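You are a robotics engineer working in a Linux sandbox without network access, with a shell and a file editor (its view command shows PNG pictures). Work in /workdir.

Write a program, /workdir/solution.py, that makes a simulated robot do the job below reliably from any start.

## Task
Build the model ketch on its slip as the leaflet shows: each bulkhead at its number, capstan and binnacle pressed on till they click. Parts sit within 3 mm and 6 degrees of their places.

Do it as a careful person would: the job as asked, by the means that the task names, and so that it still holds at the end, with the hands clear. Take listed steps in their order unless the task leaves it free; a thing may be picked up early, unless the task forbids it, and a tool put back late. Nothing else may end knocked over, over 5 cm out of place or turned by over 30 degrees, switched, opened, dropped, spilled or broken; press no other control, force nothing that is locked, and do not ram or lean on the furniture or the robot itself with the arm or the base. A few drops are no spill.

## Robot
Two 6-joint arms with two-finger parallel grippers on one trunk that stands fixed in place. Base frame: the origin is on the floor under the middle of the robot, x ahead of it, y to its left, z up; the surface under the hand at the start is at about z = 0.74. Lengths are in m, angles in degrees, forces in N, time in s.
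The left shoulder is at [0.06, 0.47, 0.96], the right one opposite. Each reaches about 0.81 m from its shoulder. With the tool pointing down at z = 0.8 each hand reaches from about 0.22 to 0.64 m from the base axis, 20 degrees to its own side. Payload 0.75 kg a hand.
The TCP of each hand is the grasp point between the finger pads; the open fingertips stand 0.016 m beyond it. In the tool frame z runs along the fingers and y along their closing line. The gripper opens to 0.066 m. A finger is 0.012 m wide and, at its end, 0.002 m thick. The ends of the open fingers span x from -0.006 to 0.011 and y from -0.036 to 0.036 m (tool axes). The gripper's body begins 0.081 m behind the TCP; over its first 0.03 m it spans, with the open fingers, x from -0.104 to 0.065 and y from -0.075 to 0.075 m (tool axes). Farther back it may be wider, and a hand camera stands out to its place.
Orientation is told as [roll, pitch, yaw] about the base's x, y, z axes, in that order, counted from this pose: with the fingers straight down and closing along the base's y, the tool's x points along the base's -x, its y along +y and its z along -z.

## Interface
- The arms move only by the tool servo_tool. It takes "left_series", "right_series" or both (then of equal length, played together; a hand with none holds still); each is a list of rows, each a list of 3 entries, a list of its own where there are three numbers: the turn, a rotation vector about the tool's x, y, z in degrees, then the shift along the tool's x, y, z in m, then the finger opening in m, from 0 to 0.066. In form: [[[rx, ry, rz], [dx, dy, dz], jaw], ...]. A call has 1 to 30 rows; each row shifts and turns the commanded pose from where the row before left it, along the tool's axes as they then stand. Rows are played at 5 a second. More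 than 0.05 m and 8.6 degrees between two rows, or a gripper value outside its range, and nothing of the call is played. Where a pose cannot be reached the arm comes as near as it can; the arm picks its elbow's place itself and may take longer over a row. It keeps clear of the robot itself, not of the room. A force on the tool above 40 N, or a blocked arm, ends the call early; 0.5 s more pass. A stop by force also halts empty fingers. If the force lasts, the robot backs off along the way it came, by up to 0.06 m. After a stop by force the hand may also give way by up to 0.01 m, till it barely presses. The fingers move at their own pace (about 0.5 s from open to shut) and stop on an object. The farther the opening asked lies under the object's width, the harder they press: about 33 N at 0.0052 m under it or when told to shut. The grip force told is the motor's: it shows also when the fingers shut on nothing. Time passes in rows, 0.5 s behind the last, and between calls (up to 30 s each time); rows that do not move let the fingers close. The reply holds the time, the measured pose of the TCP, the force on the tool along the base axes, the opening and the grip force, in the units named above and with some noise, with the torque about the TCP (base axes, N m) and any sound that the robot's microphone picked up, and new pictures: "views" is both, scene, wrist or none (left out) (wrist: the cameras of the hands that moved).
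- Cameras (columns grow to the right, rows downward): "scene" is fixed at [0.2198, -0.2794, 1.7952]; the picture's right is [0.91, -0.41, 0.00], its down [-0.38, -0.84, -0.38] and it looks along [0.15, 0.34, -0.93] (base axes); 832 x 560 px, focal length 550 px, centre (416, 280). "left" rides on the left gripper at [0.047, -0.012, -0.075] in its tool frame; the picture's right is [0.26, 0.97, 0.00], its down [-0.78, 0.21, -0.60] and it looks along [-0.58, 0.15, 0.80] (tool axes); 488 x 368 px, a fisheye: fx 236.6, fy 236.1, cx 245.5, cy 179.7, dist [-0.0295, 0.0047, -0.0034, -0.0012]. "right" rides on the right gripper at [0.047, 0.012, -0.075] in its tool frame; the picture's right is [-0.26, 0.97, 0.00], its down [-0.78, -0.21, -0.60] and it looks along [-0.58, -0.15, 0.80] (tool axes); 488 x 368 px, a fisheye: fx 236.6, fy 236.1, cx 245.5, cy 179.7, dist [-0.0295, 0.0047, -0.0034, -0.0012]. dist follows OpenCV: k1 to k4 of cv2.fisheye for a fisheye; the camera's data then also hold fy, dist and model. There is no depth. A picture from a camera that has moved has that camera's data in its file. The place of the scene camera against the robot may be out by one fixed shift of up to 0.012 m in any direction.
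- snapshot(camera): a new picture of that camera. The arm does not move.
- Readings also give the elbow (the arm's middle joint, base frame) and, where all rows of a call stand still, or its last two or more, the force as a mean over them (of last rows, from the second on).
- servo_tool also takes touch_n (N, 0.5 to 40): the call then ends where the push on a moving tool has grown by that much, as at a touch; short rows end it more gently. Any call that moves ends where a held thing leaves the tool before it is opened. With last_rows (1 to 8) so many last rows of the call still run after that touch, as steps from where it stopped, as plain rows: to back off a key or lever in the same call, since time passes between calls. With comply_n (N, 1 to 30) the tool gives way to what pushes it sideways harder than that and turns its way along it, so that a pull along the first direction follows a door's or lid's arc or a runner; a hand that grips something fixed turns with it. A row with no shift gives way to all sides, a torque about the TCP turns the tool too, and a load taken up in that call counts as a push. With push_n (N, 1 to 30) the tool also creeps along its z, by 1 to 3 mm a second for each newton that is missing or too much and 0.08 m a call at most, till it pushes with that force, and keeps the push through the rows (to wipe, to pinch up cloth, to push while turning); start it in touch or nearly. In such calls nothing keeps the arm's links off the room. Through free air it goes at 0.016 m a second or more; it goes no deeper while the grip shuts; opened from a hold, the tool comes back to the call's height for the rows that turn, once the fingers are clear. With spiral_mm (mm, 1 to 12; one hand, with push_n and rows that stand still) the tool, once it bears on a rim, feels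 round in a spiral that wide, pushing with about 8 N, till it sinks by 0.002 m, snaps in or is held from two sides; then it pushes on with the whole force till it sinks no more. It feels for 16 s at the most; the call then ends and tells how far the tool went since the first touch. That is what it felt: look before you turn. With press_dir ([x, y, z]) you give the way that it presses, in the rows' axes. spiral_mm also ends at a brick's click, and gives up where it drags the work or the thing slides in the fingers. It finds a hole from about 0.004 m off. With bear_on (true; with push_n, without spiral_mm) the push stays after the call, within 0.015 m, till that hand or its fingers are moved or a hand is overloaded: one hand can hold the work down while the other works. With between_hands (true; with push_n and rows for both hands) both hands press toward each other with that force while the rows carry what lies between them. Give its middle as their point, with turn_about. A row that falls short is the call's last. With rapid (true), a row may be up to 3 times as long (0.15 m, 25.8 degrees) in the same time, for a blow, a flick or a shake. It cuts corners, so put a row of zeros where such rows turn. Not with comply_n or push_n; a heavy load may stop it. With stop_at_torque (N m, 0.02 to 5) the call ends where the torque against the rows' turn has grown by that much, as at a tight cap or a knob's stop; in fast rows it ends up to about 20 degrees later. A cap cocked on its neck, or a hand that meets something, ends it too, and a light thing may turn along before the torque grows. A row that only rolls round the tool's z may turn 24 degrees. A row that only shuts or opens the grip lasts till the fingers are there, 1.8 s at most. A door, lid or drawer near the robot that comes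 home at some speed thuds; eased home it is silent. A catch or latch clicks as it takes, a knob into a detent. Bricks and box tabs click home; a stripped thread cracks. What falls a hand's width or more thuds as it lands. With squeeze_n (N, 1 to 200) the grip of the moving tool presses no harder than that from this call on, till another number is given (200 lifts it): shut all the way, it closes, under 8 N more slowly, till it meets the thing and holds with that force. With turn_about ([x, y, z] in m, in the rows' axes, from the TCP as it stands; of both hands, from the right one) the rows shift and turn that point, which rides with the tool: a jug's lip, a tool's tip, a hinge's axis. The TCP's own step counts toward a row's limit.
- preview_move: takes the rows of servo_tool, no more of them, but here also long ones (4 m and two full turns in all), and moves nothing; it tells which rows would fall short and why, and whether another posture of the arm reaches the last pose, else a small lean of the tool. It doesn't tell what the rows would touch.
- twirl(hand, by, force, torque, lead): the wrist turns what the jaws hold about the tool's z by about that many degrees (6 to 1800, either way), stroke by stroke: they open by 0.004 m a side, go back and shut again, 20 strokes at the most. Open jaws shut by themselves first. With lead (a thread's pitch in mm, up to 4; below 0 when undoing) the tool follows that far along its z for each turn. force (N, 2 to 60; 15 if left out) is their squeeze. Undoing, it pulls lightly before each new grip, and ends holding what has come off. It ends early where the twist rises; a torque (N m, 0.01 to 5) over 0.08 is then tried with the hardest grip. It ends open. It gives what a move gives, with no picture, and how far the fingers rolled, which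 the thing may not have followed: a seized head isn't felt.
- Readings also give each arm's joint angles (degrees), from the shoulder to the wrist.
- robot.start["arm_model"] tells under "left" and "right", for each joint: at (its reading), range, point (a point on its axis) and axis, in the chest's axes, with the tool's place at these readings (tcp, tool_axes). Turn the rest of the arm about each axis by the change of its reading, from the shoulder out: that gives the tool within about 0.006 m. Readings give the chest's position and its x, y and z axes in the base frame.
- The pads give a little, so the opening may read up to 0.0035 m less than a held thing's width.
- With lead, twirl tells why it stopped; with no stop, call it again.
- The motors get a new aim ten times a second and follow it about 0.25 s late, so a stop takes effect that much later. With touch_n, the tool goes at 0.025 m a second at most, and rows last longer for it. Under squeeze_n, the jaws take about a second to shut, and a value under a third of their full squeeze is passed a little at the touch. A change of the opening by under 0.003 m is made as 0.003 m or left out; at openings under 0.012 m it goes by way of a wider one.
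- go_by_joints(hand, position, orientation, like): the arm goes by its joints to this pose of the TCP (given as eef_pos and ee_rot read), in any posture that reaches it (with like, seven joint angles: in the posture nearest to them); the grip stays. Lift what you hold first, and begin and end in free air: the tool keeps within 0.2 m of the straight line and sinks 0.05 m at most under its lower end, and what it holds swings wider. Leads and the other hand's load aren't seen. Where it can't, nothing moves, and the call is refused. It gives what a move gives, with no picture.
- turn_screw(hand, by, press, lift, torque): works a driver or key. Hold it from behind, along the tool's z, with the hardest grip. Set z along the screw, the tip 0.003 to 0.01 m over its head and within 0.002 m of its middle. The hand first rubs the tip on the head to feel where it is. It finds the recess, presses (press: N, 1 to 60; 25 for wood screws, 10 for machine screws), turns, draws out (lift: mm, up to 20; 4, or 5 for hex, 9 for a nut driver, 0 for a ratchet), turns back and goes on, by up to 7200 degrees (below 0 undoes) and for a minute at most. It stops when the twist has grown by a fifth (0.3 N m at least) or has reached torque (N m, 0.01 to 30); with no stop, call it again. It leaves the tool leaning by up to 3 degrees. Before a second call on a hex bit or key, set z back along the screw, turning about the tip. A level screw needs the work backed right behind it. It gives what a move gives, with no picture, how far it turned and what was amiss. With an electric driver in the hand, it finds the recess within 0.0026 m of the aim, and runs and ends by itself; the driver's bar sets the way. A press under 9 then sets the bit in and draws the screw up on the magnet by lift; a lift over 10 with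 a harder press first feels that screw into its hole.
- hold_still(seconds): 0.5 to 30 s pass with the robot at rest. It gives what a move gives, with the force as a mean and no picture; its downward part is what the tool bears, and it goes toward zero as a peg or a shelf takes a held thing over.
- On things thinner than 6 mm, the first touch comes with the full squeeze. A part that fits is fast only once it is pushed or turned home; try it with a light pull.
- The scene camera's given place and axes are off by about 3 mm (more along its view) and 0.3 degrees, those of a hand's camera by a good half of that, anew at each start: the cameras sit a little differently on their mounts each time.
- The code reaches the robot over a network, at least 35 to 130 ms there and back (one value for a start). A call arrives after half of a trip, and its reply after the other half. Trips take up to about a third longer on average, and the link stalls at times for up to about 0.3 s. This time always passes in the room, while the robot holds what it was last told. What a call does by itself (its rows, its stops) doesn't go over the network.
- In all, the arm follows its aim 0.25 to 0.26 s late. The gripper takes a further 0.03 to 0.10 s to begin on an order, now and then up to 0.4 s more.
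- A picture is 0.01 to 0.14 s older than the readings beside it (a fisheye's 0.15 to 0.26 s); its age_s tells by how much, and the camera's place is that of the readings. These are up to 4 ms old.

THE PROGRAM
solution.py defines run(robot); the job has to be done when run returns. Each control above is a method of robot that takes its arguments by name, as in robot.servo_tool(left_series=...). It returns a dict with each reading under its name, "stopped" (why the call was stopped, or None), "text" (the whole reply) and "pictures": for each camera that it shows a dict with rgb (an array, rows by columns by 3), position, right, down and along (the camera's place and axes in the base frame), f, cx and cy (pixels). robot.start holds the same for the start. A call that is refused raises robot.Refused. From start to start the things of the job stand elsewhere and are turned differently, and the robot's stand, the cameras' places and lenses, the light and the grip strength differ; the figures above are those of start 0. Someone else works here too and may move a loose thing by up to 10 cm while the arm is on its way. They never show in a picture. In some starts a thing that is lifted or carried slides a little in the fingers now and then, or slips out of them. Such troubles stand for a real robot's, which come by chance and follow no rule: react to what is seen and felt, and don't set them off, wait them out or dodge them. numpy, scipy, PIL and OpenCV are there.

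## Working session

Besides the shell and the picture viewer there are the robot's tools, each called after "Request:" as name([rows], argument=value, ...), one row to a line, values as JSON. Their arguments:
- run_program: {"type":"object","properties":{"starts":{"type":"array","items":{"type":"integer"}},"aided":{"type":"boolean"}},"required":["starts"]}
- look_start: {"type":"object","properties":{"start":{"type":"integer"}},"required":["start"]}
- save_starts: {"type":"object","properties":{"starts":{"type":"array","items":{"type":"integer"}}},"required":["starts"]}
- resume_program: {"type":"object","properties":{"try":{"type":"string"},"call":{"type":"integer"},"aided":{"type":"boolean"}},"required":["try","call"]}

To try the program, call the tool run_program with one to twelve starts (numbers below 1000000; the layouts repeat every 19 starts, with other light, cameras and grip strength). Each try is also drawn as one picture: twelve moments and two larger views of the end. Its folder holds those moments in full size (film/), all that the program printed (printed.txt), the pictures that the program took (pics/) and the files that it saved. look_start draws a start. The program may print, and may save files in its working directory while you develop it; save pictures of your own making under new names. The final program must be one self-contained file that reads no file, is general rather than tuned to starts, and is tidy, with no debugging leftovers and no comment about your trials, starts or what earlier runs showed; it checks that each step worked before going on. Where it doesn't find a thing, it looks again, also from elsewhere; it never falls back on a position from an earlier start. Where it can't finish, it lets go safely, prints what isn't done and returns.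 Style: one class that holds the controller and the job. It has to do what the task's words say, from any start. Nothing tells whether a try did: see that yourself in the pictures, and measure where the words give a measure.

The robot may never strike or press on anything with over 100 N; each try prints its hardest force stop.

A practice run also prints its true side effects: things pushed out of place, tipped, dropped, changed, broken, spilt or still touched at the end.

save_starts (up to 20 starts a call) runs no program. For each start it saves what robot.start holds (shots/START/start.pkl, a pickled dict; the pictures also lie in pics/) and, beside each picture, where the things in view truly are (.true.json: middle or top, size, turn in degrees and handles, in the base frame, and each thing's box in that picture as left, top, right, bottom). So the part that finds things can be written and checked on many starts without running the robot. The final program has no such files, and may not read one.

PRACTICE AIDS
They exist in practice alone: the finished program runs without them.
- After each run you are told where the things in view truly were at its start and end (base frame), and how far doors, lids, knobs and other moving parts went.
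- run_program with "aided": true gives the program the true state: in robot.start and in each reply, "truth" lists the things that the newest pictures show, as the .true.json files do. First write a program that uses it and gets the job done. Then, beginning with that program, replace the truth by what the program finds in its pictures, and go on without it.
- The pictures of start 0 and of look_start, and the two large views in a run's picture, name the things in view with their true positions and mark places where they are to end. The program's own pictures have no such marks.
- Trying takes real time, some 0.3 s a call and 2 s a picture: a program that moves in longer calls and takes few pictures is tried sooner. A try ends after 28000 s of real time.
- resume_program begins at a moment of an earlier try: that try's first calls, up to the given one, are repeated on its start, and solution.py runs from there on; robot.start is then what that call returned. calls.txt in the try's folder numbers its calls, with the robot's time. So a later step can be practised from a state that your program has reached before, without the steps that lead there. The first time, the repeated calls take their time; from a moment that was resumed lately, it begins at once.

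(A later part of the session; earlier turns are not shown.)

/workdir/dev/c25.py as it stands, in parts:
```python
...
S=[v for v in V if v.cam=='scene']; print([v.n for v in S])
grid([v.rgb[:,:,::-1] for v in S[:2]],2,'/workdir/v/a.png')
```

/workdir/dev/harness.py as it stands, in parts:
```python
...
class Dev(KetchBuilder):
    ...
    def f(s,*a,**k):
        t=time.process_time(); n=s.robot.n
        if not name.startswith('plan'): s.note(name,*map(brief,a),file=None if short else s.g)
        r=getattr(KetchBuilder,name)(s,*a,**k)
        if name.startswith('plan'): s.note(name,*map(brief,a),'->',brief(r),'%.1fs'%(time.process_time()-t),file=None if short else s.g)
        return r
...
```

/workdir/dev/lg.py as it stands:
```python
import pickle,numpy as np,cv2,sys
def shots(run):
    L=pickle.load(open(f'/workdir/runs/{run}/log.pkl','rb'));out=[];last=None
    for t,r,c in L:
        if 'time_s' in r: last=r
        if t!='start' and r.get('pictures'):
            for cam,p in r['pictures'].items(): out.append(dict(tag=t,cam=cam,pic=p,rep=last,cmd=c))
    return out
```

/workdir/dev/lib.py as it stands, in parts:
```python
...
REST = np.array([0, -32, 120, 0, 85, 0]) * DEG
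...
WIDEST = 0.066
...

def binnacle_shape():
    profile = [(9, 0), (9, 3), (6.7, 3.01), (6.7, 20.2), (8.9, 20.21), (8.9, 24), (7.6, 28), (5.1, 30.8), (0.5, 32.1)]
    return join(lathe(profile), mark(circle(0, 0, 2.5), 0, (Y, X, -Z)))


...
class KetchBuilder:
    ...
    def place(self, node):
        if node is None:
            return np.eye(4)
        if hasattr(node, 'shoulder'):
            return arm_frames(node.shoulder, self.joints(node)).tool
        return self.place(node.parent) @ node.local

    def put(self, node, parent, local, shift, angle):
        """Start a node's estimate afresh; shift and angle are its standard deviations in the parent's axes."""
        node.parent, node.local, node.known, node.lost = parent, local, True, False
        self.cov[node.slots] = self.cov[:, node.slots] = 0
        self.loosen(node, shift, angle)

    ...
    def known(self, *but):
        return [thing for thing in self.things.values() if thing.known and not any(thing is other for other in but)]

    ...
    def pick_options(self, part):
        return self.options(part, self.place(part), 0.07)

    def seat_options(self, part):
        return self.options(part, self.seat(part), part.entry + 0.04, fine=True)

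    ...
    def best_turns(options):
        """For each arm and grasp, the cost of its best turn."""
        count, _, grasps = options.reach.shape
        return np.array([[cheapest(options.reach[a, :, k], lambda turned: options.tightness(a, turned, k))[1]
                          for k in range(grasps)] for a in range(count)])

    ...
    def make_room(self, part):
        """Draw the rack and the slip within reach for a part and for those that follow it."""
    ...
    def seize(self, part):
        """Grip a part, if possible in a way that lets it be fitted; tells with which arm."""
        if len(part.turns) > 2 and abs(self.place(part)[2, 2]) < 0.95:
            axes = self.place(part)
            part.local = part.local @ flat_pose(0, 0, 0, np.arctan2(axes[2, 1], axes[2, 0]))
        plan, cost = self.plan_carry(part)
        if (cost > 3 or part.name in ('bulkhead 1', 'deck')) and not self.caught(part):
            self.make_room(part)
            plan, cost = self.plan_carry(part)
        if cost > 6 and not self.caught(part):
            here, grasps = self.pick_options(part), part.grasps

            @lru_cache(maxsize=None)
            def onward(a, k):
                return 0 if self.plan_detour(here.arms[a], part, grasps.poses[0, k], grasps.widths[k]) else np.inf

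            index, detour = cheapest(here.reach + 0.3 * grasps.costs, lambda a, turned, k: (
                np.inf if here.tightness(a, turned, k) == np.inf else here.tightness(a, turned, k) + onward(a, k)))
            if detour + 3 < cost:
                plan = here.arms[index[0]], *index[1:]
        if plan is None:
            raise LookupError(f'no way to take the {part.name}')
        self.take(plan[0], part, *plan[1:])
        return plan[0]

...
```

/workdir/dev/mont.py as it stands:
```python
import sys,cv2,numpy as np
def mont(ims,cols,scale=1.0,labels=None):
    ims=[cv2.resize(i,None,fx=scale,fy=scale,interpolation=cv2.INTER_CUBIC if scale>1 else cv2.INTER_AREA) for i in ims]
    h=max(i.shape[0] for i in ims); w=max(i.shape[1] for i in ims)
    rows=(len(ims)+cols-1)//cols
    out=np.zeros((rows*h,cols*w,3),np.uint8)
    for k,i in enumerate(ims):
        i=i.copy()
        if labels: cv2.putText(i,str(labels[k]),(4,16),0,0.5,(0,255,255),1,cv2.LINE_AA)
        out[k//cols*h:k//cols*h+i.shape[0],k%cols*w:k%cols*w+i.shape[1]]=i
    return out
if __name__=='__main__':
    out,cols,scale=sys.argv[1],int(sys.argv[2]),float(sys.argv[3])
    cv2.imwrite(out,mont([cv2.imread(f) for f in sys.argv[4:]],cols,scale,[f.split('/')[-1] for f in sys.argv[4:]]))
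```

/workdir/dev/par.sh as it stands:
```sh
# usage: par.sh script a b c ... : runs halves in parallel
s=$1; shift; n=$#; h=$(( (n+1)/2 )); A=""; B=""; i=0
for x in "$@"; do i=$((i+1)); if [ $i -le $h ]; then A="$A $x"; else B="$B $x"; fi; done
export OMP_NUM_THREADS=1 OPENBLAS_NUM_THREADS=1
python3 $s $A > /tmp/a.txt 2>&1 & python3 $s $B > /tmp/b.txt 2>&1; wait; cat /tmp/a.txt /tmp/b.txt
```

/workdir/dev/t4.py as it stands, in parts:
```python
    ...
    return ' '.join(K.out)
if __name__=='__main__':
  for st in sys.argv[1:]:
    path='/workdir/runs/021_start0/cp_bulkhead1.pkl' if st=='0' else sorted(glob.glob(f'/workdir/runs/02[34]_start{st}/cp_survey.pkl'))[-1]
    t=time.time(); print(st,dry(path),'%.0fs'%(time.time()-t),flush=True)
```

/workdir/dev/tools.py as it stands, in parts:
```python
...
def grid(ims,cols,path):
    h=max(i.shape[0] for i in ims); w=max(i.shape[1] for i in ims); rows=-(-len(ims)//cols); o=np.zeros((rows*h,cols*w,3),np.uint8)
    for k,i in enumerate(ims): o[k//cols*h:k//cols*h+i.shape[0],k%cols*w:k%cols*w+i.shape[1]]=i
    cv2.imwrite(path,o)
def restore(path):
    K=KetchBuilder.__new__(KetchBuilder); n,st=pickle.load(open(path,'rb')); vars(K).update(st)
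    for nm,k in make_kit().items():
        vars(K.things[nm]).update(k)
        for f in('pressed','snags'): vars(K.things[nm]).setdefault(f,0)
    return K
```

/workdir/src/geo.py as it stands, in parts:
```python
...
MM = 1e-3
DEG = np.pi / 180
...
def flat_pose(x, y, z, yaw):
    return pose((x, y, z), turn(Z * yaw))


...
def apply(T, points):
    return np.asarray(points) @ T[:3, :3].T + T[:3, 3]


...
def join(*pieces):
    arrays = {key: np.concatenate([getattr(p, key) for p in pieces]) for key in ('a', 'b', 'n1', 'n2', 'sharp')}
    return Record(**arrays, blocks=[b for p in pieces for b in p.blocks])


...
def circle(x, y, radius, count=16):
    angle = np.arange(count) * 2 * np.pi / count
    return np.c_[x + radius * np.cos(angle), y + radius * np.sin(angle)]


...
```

```bash
cd /workdir && cat > dev/c26.py <<'E'
from tools import *
import glob
def cp(st): return '/workdir/runs/021_start0/cp_bulkhead1.pkl' if st==0 else sorted(glob.glob(f'/workdir/runs/02[34]_start{st}/cp_survey.pkl'))[-1]
COL={'binnacle':(0,200,255),'capstan':(90,90,90),'cabin':(40,40,160),'dinghy':(230,230,230),'board':(60,120,60),'deck':(120,180,220)}
def top(K,extra=(),x=(.18,.74),y=(-.5,-.1),s=800,label=''):
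    im=np.full((int((x[1]-x[0])*s),int((y[1]-y[0])*s),3),160,np.uint8)
    px=lambda P:np.c_[(y[1]-P[:,1])*s,(x[1]-P[:,0])*s].astype(np.int32)
    for t in K.known(K.bench):
        for k,b in enumerate(t.shape.blocks):
            c=COL.get(t.name,(30,90,180)) if not(t.name=='board' and k) else (120,170,200)
            cv2.fillConvexPoly(im,cv2.convexHull(px(apply(K.place(t),b.corners))),c)
        if t.name in('binnacle','capstan'): P=px(apply(K.place(t),np.array([[0,0,0],[0,0,.05]]))); cv2.arrowedLine(im,tuple(P[0]),tuple(P[1]),(255,0,0),1)
    cv2.circle(im,tuple(px(np.array([[.06,-.47]]))[0]),int(.585*s),(0,0,255),1); cv2.putText(im,label,(4,16),0,.6,(0,0,0),2)
    return im
if __name__=='__main__':
    grid([top(restore(cp(st)),label=str(st)) for st in(0,1,2,3,4,5,10,11,12,13,14,15,16,17,18)],5,'/workdir/v/a.png')
E
cd dev; python3 c26.py
```

```text
(no output)
```

View /workdir/v/a.png

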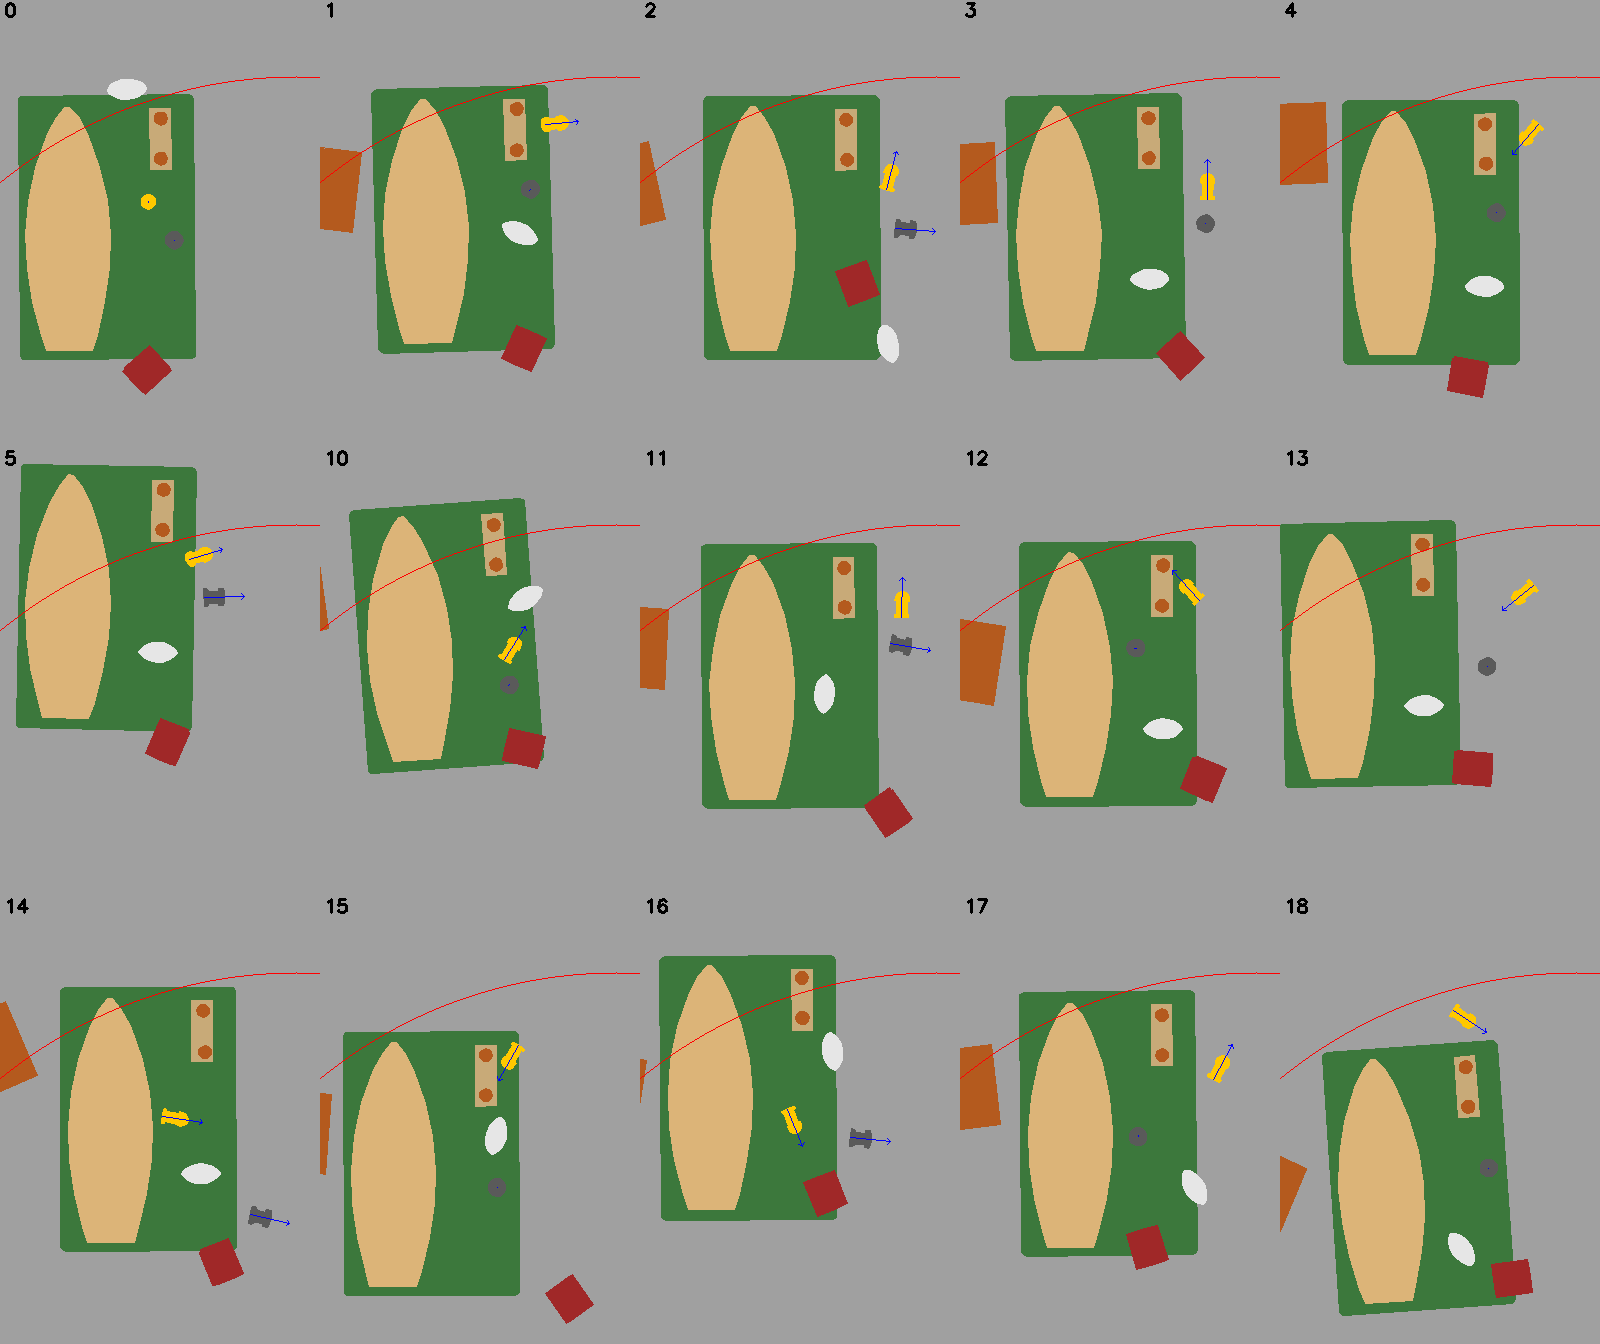

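```bash
cd /workdir && cat > dev/c27.py <<'E'
from t4 import *
from c26 import cp
def upto(st,name):
    K=restore(cp(st)); K.__class__=Dry; K.out=[]
    for a in K.arms.values(): a.q=REST-a.errors.sum(0); a.width=WIDEST
    for p in K.parts:
        if p.name==name: break
        if p.name in('bulkhead 1','deck'): K.make_room(p)
        K.put(p,K.things[p.host],p.seat,MM,DEG); p.clicked=True
    if len(p.turns) > 2 and abs(K.place(p)[2, 2]) < 0.95:
        axes = K.place(p); p.local = p.local @ flat_pose(0, 0, 0, np.arctan2(axes[2, 1], axes[2, 0]))
    return K,p
def table(K,p):
    g=p.grasps; tilt=np.degrees(np.arccos(-g.poses[0,:,2,2].clip(-1,1))).round(); key=[(int(t),round(w/MM),round(T[2,3]/MM+17*T[2,2],-1)) for t,w,T in zip(tilt,g.widths,g.poses[0])]
    pk=K.best_turns(K.pick_options(p)); se=K.best_turns(K.seat_options(p)); rp=K.pick_options(p).reach.min(1)
    out=[]
    for q in sorted(set((a,b) for a,b,c in key)):
        m=np.array([(a,b)==q for a,b,c in key]); f=lambda x:'-' if not np.isfinite(x) else '%.1f'%x
        out.append('%d/%d:%s%s|%s,%s'%(*q,f(pk[1,m].min()),'' if np.isfinite(rp[1,m].min()) else 'R',f(se[1,m].min()),f(se[0,m].min())))
    return ' '.join(out)
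if __name__=='__main__':
    for a in sys.argv[1:]:
        st,name=a.split(':'); K,p=upto(int(st),name.replace('_',' ')); print(a,table(K,p),flush=True)
E
sh dev/par.sh dev/c27.py 2:binnacle 3:binnacle 4:binnacle 14:binnacle 15:binnacle 16:binnacle 18:binnacle 5:deck
```

```text
2:binnacle 0/18:-R|0.9,- 15/18:-R|0.9,1.7 28/18:-R|0.8,1.1 40/18:-R|0.8,1.1 52/18:-|0.7,1.5 65/18:-|0.7,2.5 78/18:-|0.7,- 90/18:-|1.4,- 110/18:-|-,- 135/18:-|-,- 145/18:-|-,- 180/18:-|-,-
3:binnacle 0/18:-R|-,0.9 15/18:-R|-,0.9 28/18:-R|3.7,0.8 40/18:-R|1.6,0.8 52/18:-|1.5,0.8 65/18:-|-,0.7 78/18:-|-,0.9 90/18:-|-,1.2 110/18:-|-,- 135/18:-|-,- 145/18:-|-,- 180/18:-R|-,-
4:binnacle 0/18:-|-,0.9 15/18:-|-,0.9 28/18:-|1.7,0.9 40/18:-|1.6,0.9 52/18:-|3.4,0.7 65/18:-|-,0.7 78/18:-|-,0.8 90/18:-|-,1.2 110/18:-|-,- 135/18:-R|-,- 145/18:-R|-,- 180/18:-R|-,-
14:binnacle 0/18:-|-,0.9 15/18:-|-,0.9 28/18:-|3.3,0.9 40/18:-|1.5,0.9 52/18:0.5|1.8,0.7 65/18:0.5|-,0.7 78/18:0.4|-,0.9 90/18:0.2|-,1.6 110/18:0.5|-,- 135/18:1.3|-,- 145/18:-|-,- 180/18:-R|-,-
15:binnacle 0/18:-|-,0.9 15/18:-|-,0.9 28/18:-|-,0.9 40/18:-|2.1,0.9 52/18:-|2.1,0.8 65/18:-|-,0.7 78/18:-|-,0.9 90/18:-|-,1.7 110/18:-|-,- 135/18:-|-,- 145/18:-R|-,- 180/18:-R|-,-
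16:binnacle 0/18:-R|-,0.9 15/18:-R|-,0.9 28/18:-|-,0.8 40/18:-|5.3,0.8 52/18:-|2.1,0.8 65/18:-|2.2,0.7 78/18:1.1|-,0.9 90/18:0.3|-,1.6 110/18:0.7|-,- 135/18:-R|-,- 145/18:-R|-,- 180/18:-R|-,-
18:binnacle 0/18:-|-,- 15/18:-|2.2,- 28/18:-|1.2,- 40/18:-|1.1,1.7 52/18:-|1.4,2.1 65/18:-|0.8,2.4 78/18:-|0.9,1.2 90/18:-|-,- 110/18:-|-,- 135/18:-R|-,- 145/18:-R|-,- 180/18:-R|-,-
5:deck 0/30:1.8|-,0.7 0/38:1.8|-,0.7 12/30:0.8|-,0.5 12/38:1.1|-,0.5 25/30:0.7|2.3,0.5 25/38:1.0|-,0.6 35/30:1.0|1.2,0.6 35/38:1.1|-,0.8 45/30:1.1|-,- 45/38:-|-,1.0
```

```bash
cd /workdir; ls; wc -l src/*.py dev/*.py | tail -80
```

```text
bak
dev
pics
runs
shots
solution.py
src
start0
v
   110 src/arm.py
   214 src/find.py
   114 src/fit.py
   344 src/geo.py
   313 src/job.py
   231 src/kit.py
   248 src/move.py
   189 src/plan.py
   187 src/seek.py
   167 src/world.py
     9 dev/a2.py
    31 dev/base0.py
    66 dev/base1.py
    29 dev/c1.py
    19 dev/c10.py
    15 dev/c11.py
    19 dev/c12.py
    14 dev/c13.py
    27 dev/c14.py
     9 dev/c15.py
    24 dev/c16.py
    23 dev/c2.py
    29 dev/c20.py
     9 dev/c21.py
    11 dev/c22.py
     9 dev/c23.py
    15 dev/c24.py
     7 dev/c25.py
    16 dev/c26.py
    23 dev/c27.py
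     7 dev/c3.py
    32 dev/c4.py
    31 dev/c5.py
    30 dev/c6.py
    12 dev/c7.py
     4 dev/c8.py
    11 dev/c9.py
    27 dev/e1.py
    11 dev/e2.py
    53 dev/e3.py
    30 dev/e4.py
    12 dev/e5.py
    16 dev/e6.py
    12 dev/e7.py
    44 dev/e8.py
    27 dev/e9.py
    11 dev/ed.py
     2 dev/fake.py
   123 dev/harness.py
    30 dev/kin.py
    14 dev/kin0.py
     8 dev/lg.py
  2117 dev/lib.py
    10 dev/m1.py
    14 dev/m2.py
    11 dev/m3.py
     8 dev/m4.py
     7 dev/m5.py
     6 dev/m6.py
     4 dev/m7.py
    14 dev/mont.py
    34 dev/shapes.py
    21 dev/t1.py
    18 dev/t2.py
    21 dev/t3.py
    29 dev/t4.py
   121 dev/tools.py
    13 dev/truth.py
  5516 total
```

```bash
cd /workdir; cat src/kit.py
```

```text
# ---------------------------------------------------------------- the kit
# Sizes in mm. Each thing's frame has its origin in the middle of its foot, z up and x toward the bow.

TABLE = 0.74
MAT = 8
STATIONS = 116 - 42.0 * np.arange(7)
HALF_BEAMS = (25, 40, 49, 53, 51, 45, 35)
RACK_PLACES = 44.0 * np.arange(-3, 4)
KEEL_TOP, DECK_TOP, HATCH_TOP = 85.7, 4.0, 16.2
BOW_PIN, STERN_PIN = 95.0, -115.0
FORE_STEP, AFT_STEP = 53.0, -73.0
SIDE_VIEW = (X, Z, -Y)
NUMBER_COLOURS = ('red', 'orange', 'yellow', 'green', 'blue', 'purple', 'white')


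def pin(x, radius, foot, top):
    return lathe([(radius, foot), (radius, top - 2.7), (0.56 * radius, top)], x, 0, 12, True)


def rounded(half_x, half_y, radius):
    angle = np.radians([0, 30, 60, 90])
    corner = np.c_[half_x - radius + radius * np.cos(angle), half_y - radius + radius * np.sin(angle)]
    return np.r_[corner, corner[::-1] * (-1, 1), -corner, corner[::-1] * (1, -1)]


def slip_shape():
    top, low = KEEL_TOP, 59.8
    body = [(-157, low), (-157, 54.5), (-147, 16), (137, 16), (155.5, 50.5), (157.4, low)]
    stem = [(166.2, 101.8), (153.2, 101.8), (149.1, top)]
    slots = [(x + side * half, z) for x in STATIONS
             for side, half, z in ((1, 4.3, top), (1, 3.07, top - 2.5), (1, 3.07, low),
                                   (-1, 3.07, low), (-1, 3.07, top - 2.5), (-1, 4.3, top))]
    ends = np.r_[152.5, STATIONS, -160.4]
    teeth = [rectangle(a + 3.4, b - 3.4, low, top) for a, b in zip(ends[1:], ends)]
    pieces = [box(-189.6, 189.6, -50.15, 50.15, 0, 16),
              prism(body[1:5] + stem + slots + [(-157, top)], -2.91, 2.91, SIDE_VIEW,
                    [body, stem + [body[-1], (149.1, low)]] + teeth)]
    for side in (-1, 1):
        pieces += [mark(rectangle(x - 12.14, x + 12.14, side * 23.77, side * 48.05), 16) for x in STATIONS]
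        pieces += [box(-151, 139.7, side * 2.91, side * 4.0, 16, 29.1), box(-151, 139.7, side * 2.91, side * 18.1, 16, 17.4)]
        pieces += [box(x - 8.86, x + 8.86, side * 2.91, side * 8.8, 52, top) for x in (FORE_STEP, AFT_STEP)]
    return join(*pieces, pin(BOW_PIN, 2.5, top, 101), pin(STERN_PIN, 2.5, top, 101))


def rack_shape():
    ribs = [box(x + side * 3.45, x + side * 9.6, -35.1, 35.1, MAT, 20.4) for x in RACK_PLACES for side in (-1, 1)]
    return join(prism(rounded(159.8, 79.7, 6), 0, MAT), *ribs)


def board_shape():
    return join(prism(rounded(164.8, 109.7, 6), 0, MAT), box(72, 148, -81, -55, MAT, 30))


def bench_room():
    """The bench's slab, the wall at its left end, and the room that the leaflet, the cloths and the next bench take up."""
    leaflet = prism([(-45, 0), (110, 280), (400, 280), (400, 0)], -240, 220, SIDE_VIEW)
    return join(box(-900, 900, -1200, 700, -50, 0), box(-900, 900, 592, 700, 0, 900), leaflet,
                box(30, 400, -600, 600, 0, 55), box(-150, 400, -1200, -630, 0, 140))


def bulkhead_shape(beam):
    side = [(3.1, 24), (3.1, 3), (4.5, 0), (12, 0), (0.56 * beam, 11.6), (0.924 * beam, 34.7), (beam, 50)]
    wing = side[1:] + [(3.1, 50)]
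    parts = [wing, [(-y, z) for y, z in wing], rectangle(-4, 4, 24, 50)]
    plate = prism(side + [(-y, z) for y, z in side[::-1]], -3.1, 3.1, (Y, Z, X), parts)
    tabs = [mark(rectangle(-12, 12, 27.7, 50), 3.1, (Y, Z, face)) for face in (X, -X)]
    return join(plate, *tabs, mark(rectangle(-3.1, 3.1, -12, 12), 50))


def deck_shape():
    side = [(149.4, 3), (137, 13.3), *zip(STATIONS, HALF_BEAMS), (-155, 29)]
    holes = [mark(circle(x, 0, r), DECK_TOP) for x, r in ((STERN_PIN, 2.8), (BOW_PIN, 3.4), (AFT_STEP, 5.3), (FORE_STEP, 5.3))]
    pins = [pin(x, 2.8, DECK_TOP, 13.2) for x in (-49, -27)] + [pin(x, 2.3, HATCH_TOP, 23.5) for x in (7, 29)]
    return join(prism(side + [(x, -y) for x, y in side[::-1]], 0, DECK_TOP),
                box(-0.8, 37.2, -15, 15, DECK_TOP, HATCH_TOP), *holes, *pins)


def cabin_shape():
    roof = [(20.6, 22.5), (-20.6, 22.5)] + [(20.6 * y, 26.4 - 2.5 * y * y) for y in np.linspace(-1, 1, 7)]
    portholes = [mark(circle(x, 12.7, 2.9, 10), 19, (X, Z, face)) for x in (-12, 0, 12) for face in (Y, -Y)]
    return join(box(-21, 21, -19, 19, 0, 22.5), prism(roof, -22.7, 22.7, (Y, Z, X)), *portholes)


def dinghy_shape():
    angle = np.arange(24) * np.pi / 12
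    along, across = np.cos(angle), np.sign(np.sin(angle)) * np.abs(np.sin(angle)) ** 1.34
    rings = [np.c_[a * along, b * across, np.full(24, z)]
             for a, b, z in ((23.4, 12.1, 0), (24, 12.55, 3), (23.6, 12.4, 7), (22.9, 10.4, 11), (21, 4.4, 15.6))]
    return join(loft(rings, True), box(-20.8, 20.8, -0.9, 0.9, 15.6, 16))


def capstan_shape():
    profile = [(11, 0), (11, 3.7), (7.6, 7), (7.2, 18), (10.9, 18.01), (10.9, 24), (5.5, 25.5), (0.5, 26)]
    return join(lathe(profile), mark(circle(0, 0, 3.4), 0, (Y, X, -Z)))


def binnacle_shape():
    profile = [(9, 0), (9, 3), (6.7, 3.01), (6.7, 20.2), (8.9, 20.21), (8.9, 24), (7.6, 28), (5.1, 30.8), (0.5, 32.1)]
    return join(lathe(profile), mark(circle(0, 0, 2.5), 0, (Y, X, -Z)))


def mast_shape(height, collar):
    return join(lathe([(5, 0), (5, 60), (4.5, collar), (3.4, height)], count=16),
                lathe([(8.2, collar - 1.4), (8.2, collar + 1.4)], count=16), lathe([(4.4, height), (4.4, height + 2.4)], count=16))


def coat(colour, shape, count=24, key=False, outlined=False, cover=()):
    """Points of one colour, spread over those faces of a shape that no block covers. A key is a spot to search for;
    an outlined coat is not surrounded by its colour."""
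    faces = [(b.corners[hull.simplices], hull.equations[:, :3]) for b in shape.blocks for hull in [ConvexHull(b.corners)]]
    corners, normals = (np.concatenate(v) for v in zip(*faces))
    area = np.linalg.norm(np.cross(corners[:, 1] - corners[:, 0], corners[:, 2] - corners[:, 0]), axis=1)
    for b in [*shape.blocks, *cover]:
        area[((corners.mean(1) + 0.1 * MM * normals) @ b.normals.T + b.offsets < 0).all(1)] = 0
    face = np.searchsorted(np.cumsum(area), (np.arange(count) + 0.5) / count * area.sum())
    points = np.einsum('nk,nkd->nd', np.random.default_rng(0).dirichlet((1, 1, 1), count), corners[face])
    corners = corners.reshape(-1, 3)
    corners = corners[ConvexHull(corners).vertices]
    return Record(colour=colour, points=points, normals=normals[face], corners=corners[::len(corners) // 50 + 1], key=key,
                  outlined=outlined, area=area.sum() / 2, centre=(corners.min(0) + corners.max(0)) / 2, size=np.median(np.ptp(corners, axis=0)))


def make_coats():
    """The colours by which each thing is found."""
    def mat(x, y, *more):
        rim = [box(-x, x, side * (y - 9), side * y, 7, 8) for side in (-1, 1)] + [box(side * (x - 7), side * x, -y, y, 7, 8) for side in (-1, 1)]
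        return [coat('mat', join(*rim), 120, True, True), *more]

    def mast(height, collar):
        return [coat('spar', lathe([(4.5, 0), (3.4, height)], count=8), 60, outlined=True),
                coat('white', lathe([(8.2, collar - 1.4), (8.2, collar + 1.4)], count=8), 16, True)]

    squares = [coat(colour, box(x - 11, x + 11, side * 25, side * 47, 15.9, 16), 12, colour in ('red', 'blue'))
               for x, colour in zip(STATIONS, NUMBER_COLOURS) for side in (-1, 1)]
    coats = {'bench': [coat('bench', box(-395, -380, -596, 596, -1, 0), 120)],
             'slip': squares + [coat('brown', join(box(-188, -160, -50, 50, 15.9, 16), box(160, 188, -50, 50, 15.9, 16)), 80)],
             'rack': mat(159.8, 79.7, coat('wood', join(*[box(x - 9, x + 9, -34, 34, 20, 20.4) for x in RACK_PLACES]), 40)),
             'board': mat(164.8, 109.7, coat('wood', box(72, 148, -81, -55, 29.9, 30)), coat('mat', box(-150, 60, -75, -25, 7.9, 8), 60)),
             'deck': [coat('mahogany', box(-0.8, 37.2, -15, 15, DECK_TOP, HATCH_TOP), 40, True, True),
                      coat('wood', Record(blocks=deck_shape().blocks[:1]), 120, outlined=True)],
             'capstan': [coat('iron', capstan_shape(), 80, True, True)],
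             'binnacle': [coat('brass', binnacle_shape(), 80, True, True)],
             'cabin': [coat('white', box(-22.7, 22.7, -20.4, 20.4, 25.9, 26), 80, True, True),
                       coat('mahogany', box(-21, 21, -18.8, 18.8, 0, 22.6), 40, True, True, cabin_shape().blocks[1:])],
             'dinghy': [coat('white', Record(blocks=dinghy_shape().blocks[:1]), 80, True, True)],
             'short mast': mast(136, 106.2), 'tall mast': mast(186, 142.9)}
    for k, (colour, beam) in enumerate(zip(NUMBER_COLOURS, HALF_BEAMS)):
        legs = [box(-3.1, 3.1, side * 5, side * 0.5 * beam, 14, 26) for side in (-1, 1)]
        wings = [box(-3.1, 3.1, side * 14, side * 0.9 * beam, 36, 48) for side in (-1, 1)]
        coats[f'bulkhead {k + 1}'] = [coat(colour, box(-3.1, 3.1, -12, 12, 27.7, 50), 48, True, True), coat('wood', join(*legs, *wings), 30)]
    return coats


def pinches(point, closing, width, tilts, depths, cost=0.0, ahead=-Z):
    """Grasps as (pose, width, cost). They close along a line through a point; the fingers point ahead but for a tilt
    about that line, and their tips reach by one of the depths beyond the point."""
    grasps = []
    for tilt in tilts:
        along = turn(closing * tilt * DEG) @ ahead
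        for across in (closing, -closing):
            axes = np.column_stack([np.cross(across, along), across, along])
            unseen = 0.3 * (axes[:2, 0] @ point[:2] > 0)
            grasps += [(pose((point + along * (depth - FINGERTIP / MM)) * MM, axes), width * MM,
                        cost + unseen + 0.6 * (min(abs(tilt), 90) / 60) ** 2 + 0.06 * (depths[0] - depth))
                       for depth in depths]
    return grasps


def stances(shape, downs):
    """The poses in which a shape lies on a level top with one of these directions down."""
    corners = np.concatenate([b.corners for b in shape.blocks])
    tips = [Rotation.align_vectors([-Z], [down])[0].as_matrix() for down in downs]
    middle = (corners.min(0) + corners.max(0)) / 2
    return np.array([pose(np.r_[-(tip @ middle)[:2], -(corners @ tip[2]).min()], tip) for tip in tips])


def make_kit():
    """The bases and the parts, the parts in the leaflet's order."""
    tilts, steep = (0, 12, 25, 35, 45), (0, 15, 28, 40, 52, 65, 78, 90, 110, 135)
    both = tilts + tuple(-tilt for tilt in tilts[1:])

    def kind(shape, grasps=(), turns=1, host=None, x=0, z=0, entry=(0, 0), downs=(-Z,), clicks=False, twin=None, store=None):
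        """A thing looks the same in so many turns about its z, and much the same when turned over by twin. A part has its
        seat on a host; entry tells how high over the seat it is still clear of it, and how high it is already caught.
        Its store is a base with places that hold such parts."""
        turns = np.array([flat_pose(0, 0, 0, 2 * np.pi * k / turns) for k in range(turns)])
        poses, widths, costs = map(np.array, zip(*grasps or [(np.eye(4), 0, 0)]))
        return dict(shape=shape, solid=solid(shape.blocks), turns=turns, stances=stances(shape, downs), host=host,
                    grasps=Record(poses=turns[:, None] @ poses, widths=widths, costs=costs),
                    seat=pose((x * MM, 0, z * MM)), entry=entry[0] * MM, caught=entry[1] * MM, clicks=clicks,
                    twin=twin, store=store)

    def bulkhead(x, beam):
        grasps = [grasp for y in (18, 25) if y < beam - 6
                  for grasp in pinches((0, y, 41), X, 6, (10, 0, -15, -25, -35, -45), (8, 5), 0.02 * (y - 18))]
        grasps += pinches((0, 18, 41), X, 6, (-70, -110, -150), (6,), 0.5) + pinches((0, 8, 25), Z, 50, (0, 25, -25), (1.5, -0.5), 1, -X)
        return kind(bulkhead_shape(beam), grasps, 2, 'slip', x, KEEL_TOP - 50, (50, 19), (X, -X, -Z),
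                    store=('rack', [(place, 0, MAT) for place in RACK_PLACES]))

    def fitting(shape, head, width, x):
        grasps = pinches((0, 0, head), Y, width, steep, (11, 8, 5)) + pinches((0, 0, 2), Y, width, (0, 35, 70), (6,), 1, Z)
        return kind(shape, grasps, 16, 'slip', x, KEEL_TOP + DECK_TOP, (12, 6), (-Z, X, -X, Z), True,
                    pose(Z * shape.a[:, 2].max(), turn(X * np.pi)))

    def mast(height, collar, x):
        grasps = pinches((0, 0, collar + 15), Y, 8.4, steep, (12,)) + pinches((0, 0, collar - 24), Y, 9.4, steep[3:], (12,))
        return kind(mast_shape(height, collar), grasps, 16, 'deck', x, 56 - KEEL_TOP, (34, 24), (X, -X, -Z),
                    store=('board', [(85, -68, MAT), (135, -68, MAT)]))

    handles = ((11, 6), (-31, 6), (FORE_STEP, 17.7), (AFT_STEP, 17.7))
    kit = {'bench': dict(kind(bench_room()), shape=mark(rectangle(-395.8, 395.8, -596.6, 596.6), 0)),
           'slip': kind(slip_shape(), [g for x, w in handles for g in pinches((x, 0, 78), Y, w, both, (12, 7), abs(x) / 60)]),
           'rack': kind(rack_shape(), [g for x in RACK_PLACES for g in pinches((x, 0, 17), X, 19, both, (7, 4), abs(x) / 100)]),
           'board': kind(board_shape(), twin=flat_pose(0, 0, 0, np.pi))}
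    kit |= {f'bulkhead {k + 1}': bulkhead(x, beam) for k, (x, beam) in enumerate(zip(STATIONS, HALF_BEAMS))}
    hatch = pinches((18, 0, 12), Y, 30, both, (6, 3)) + pinches((18, 0, 12), X, 38, both, (6, 3))
    house = [grasp for closing, roof, walls in ((X, 45.4, 42), (Y, 40.8, 38)) for grasp in
             pinches((0, 0, 24), closing, roof, tilts + (60, 80), (12, 7)) + pinches((0, 0, 8), closing, walls, (0, 30, 60, 90), (6,), 1, Z)]
    boat = pinches((0, 0, 6), Y, 25.5, tilts + (60,), (4, 2, 0)) + pinches((0, 0, 6), X, 47.5, tilts + (60,), (4, 1), 0.6)
    boat += pinches((0, 0, 3), Y, 25.5, (0, 30, 60), (5,), 1, Z) + pinches((0, 0, 3), X, 47.5, (0, 30, 60), (5,), 1, Z)
    kit['deck'] = kind(deck_shape(), hatch, 1, 'slip', 0, KEEL_TOP, (16, 10), twin=flat_pose(36 * MM, 0, 0, np.pi))
    kit['capstan'] = fitting(capstan_shape(), 20, 22, BOW_PIN)
    kit['binnacle'] = fitting(binnacle_shape(), 23, 18, STERN_PIN)
    kit['cabin'] = kind(cabin_shape(), house, 2, 'deck', -38, DECK_TOP, (10, 4.5), (-Z, X, Y, Z), twin=flat_pose(0, 0, 0, np.pi / 2))
    kit['dinghy'] = kind(dinghy_shape(), boat, 2, 'deck', 18, HATCH_TOP, (8, 3), (-Z, Z))
    kit['short mast'] = mast(136, 106.2, AFT_STEP)
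    kit['tall mast'] = mast(186, 142.9, FORE_STEP)
    coats = make_coats()
    return {name: dict(fields, coats=coats.get(name, ())) for name, fields in kit.items()}
```

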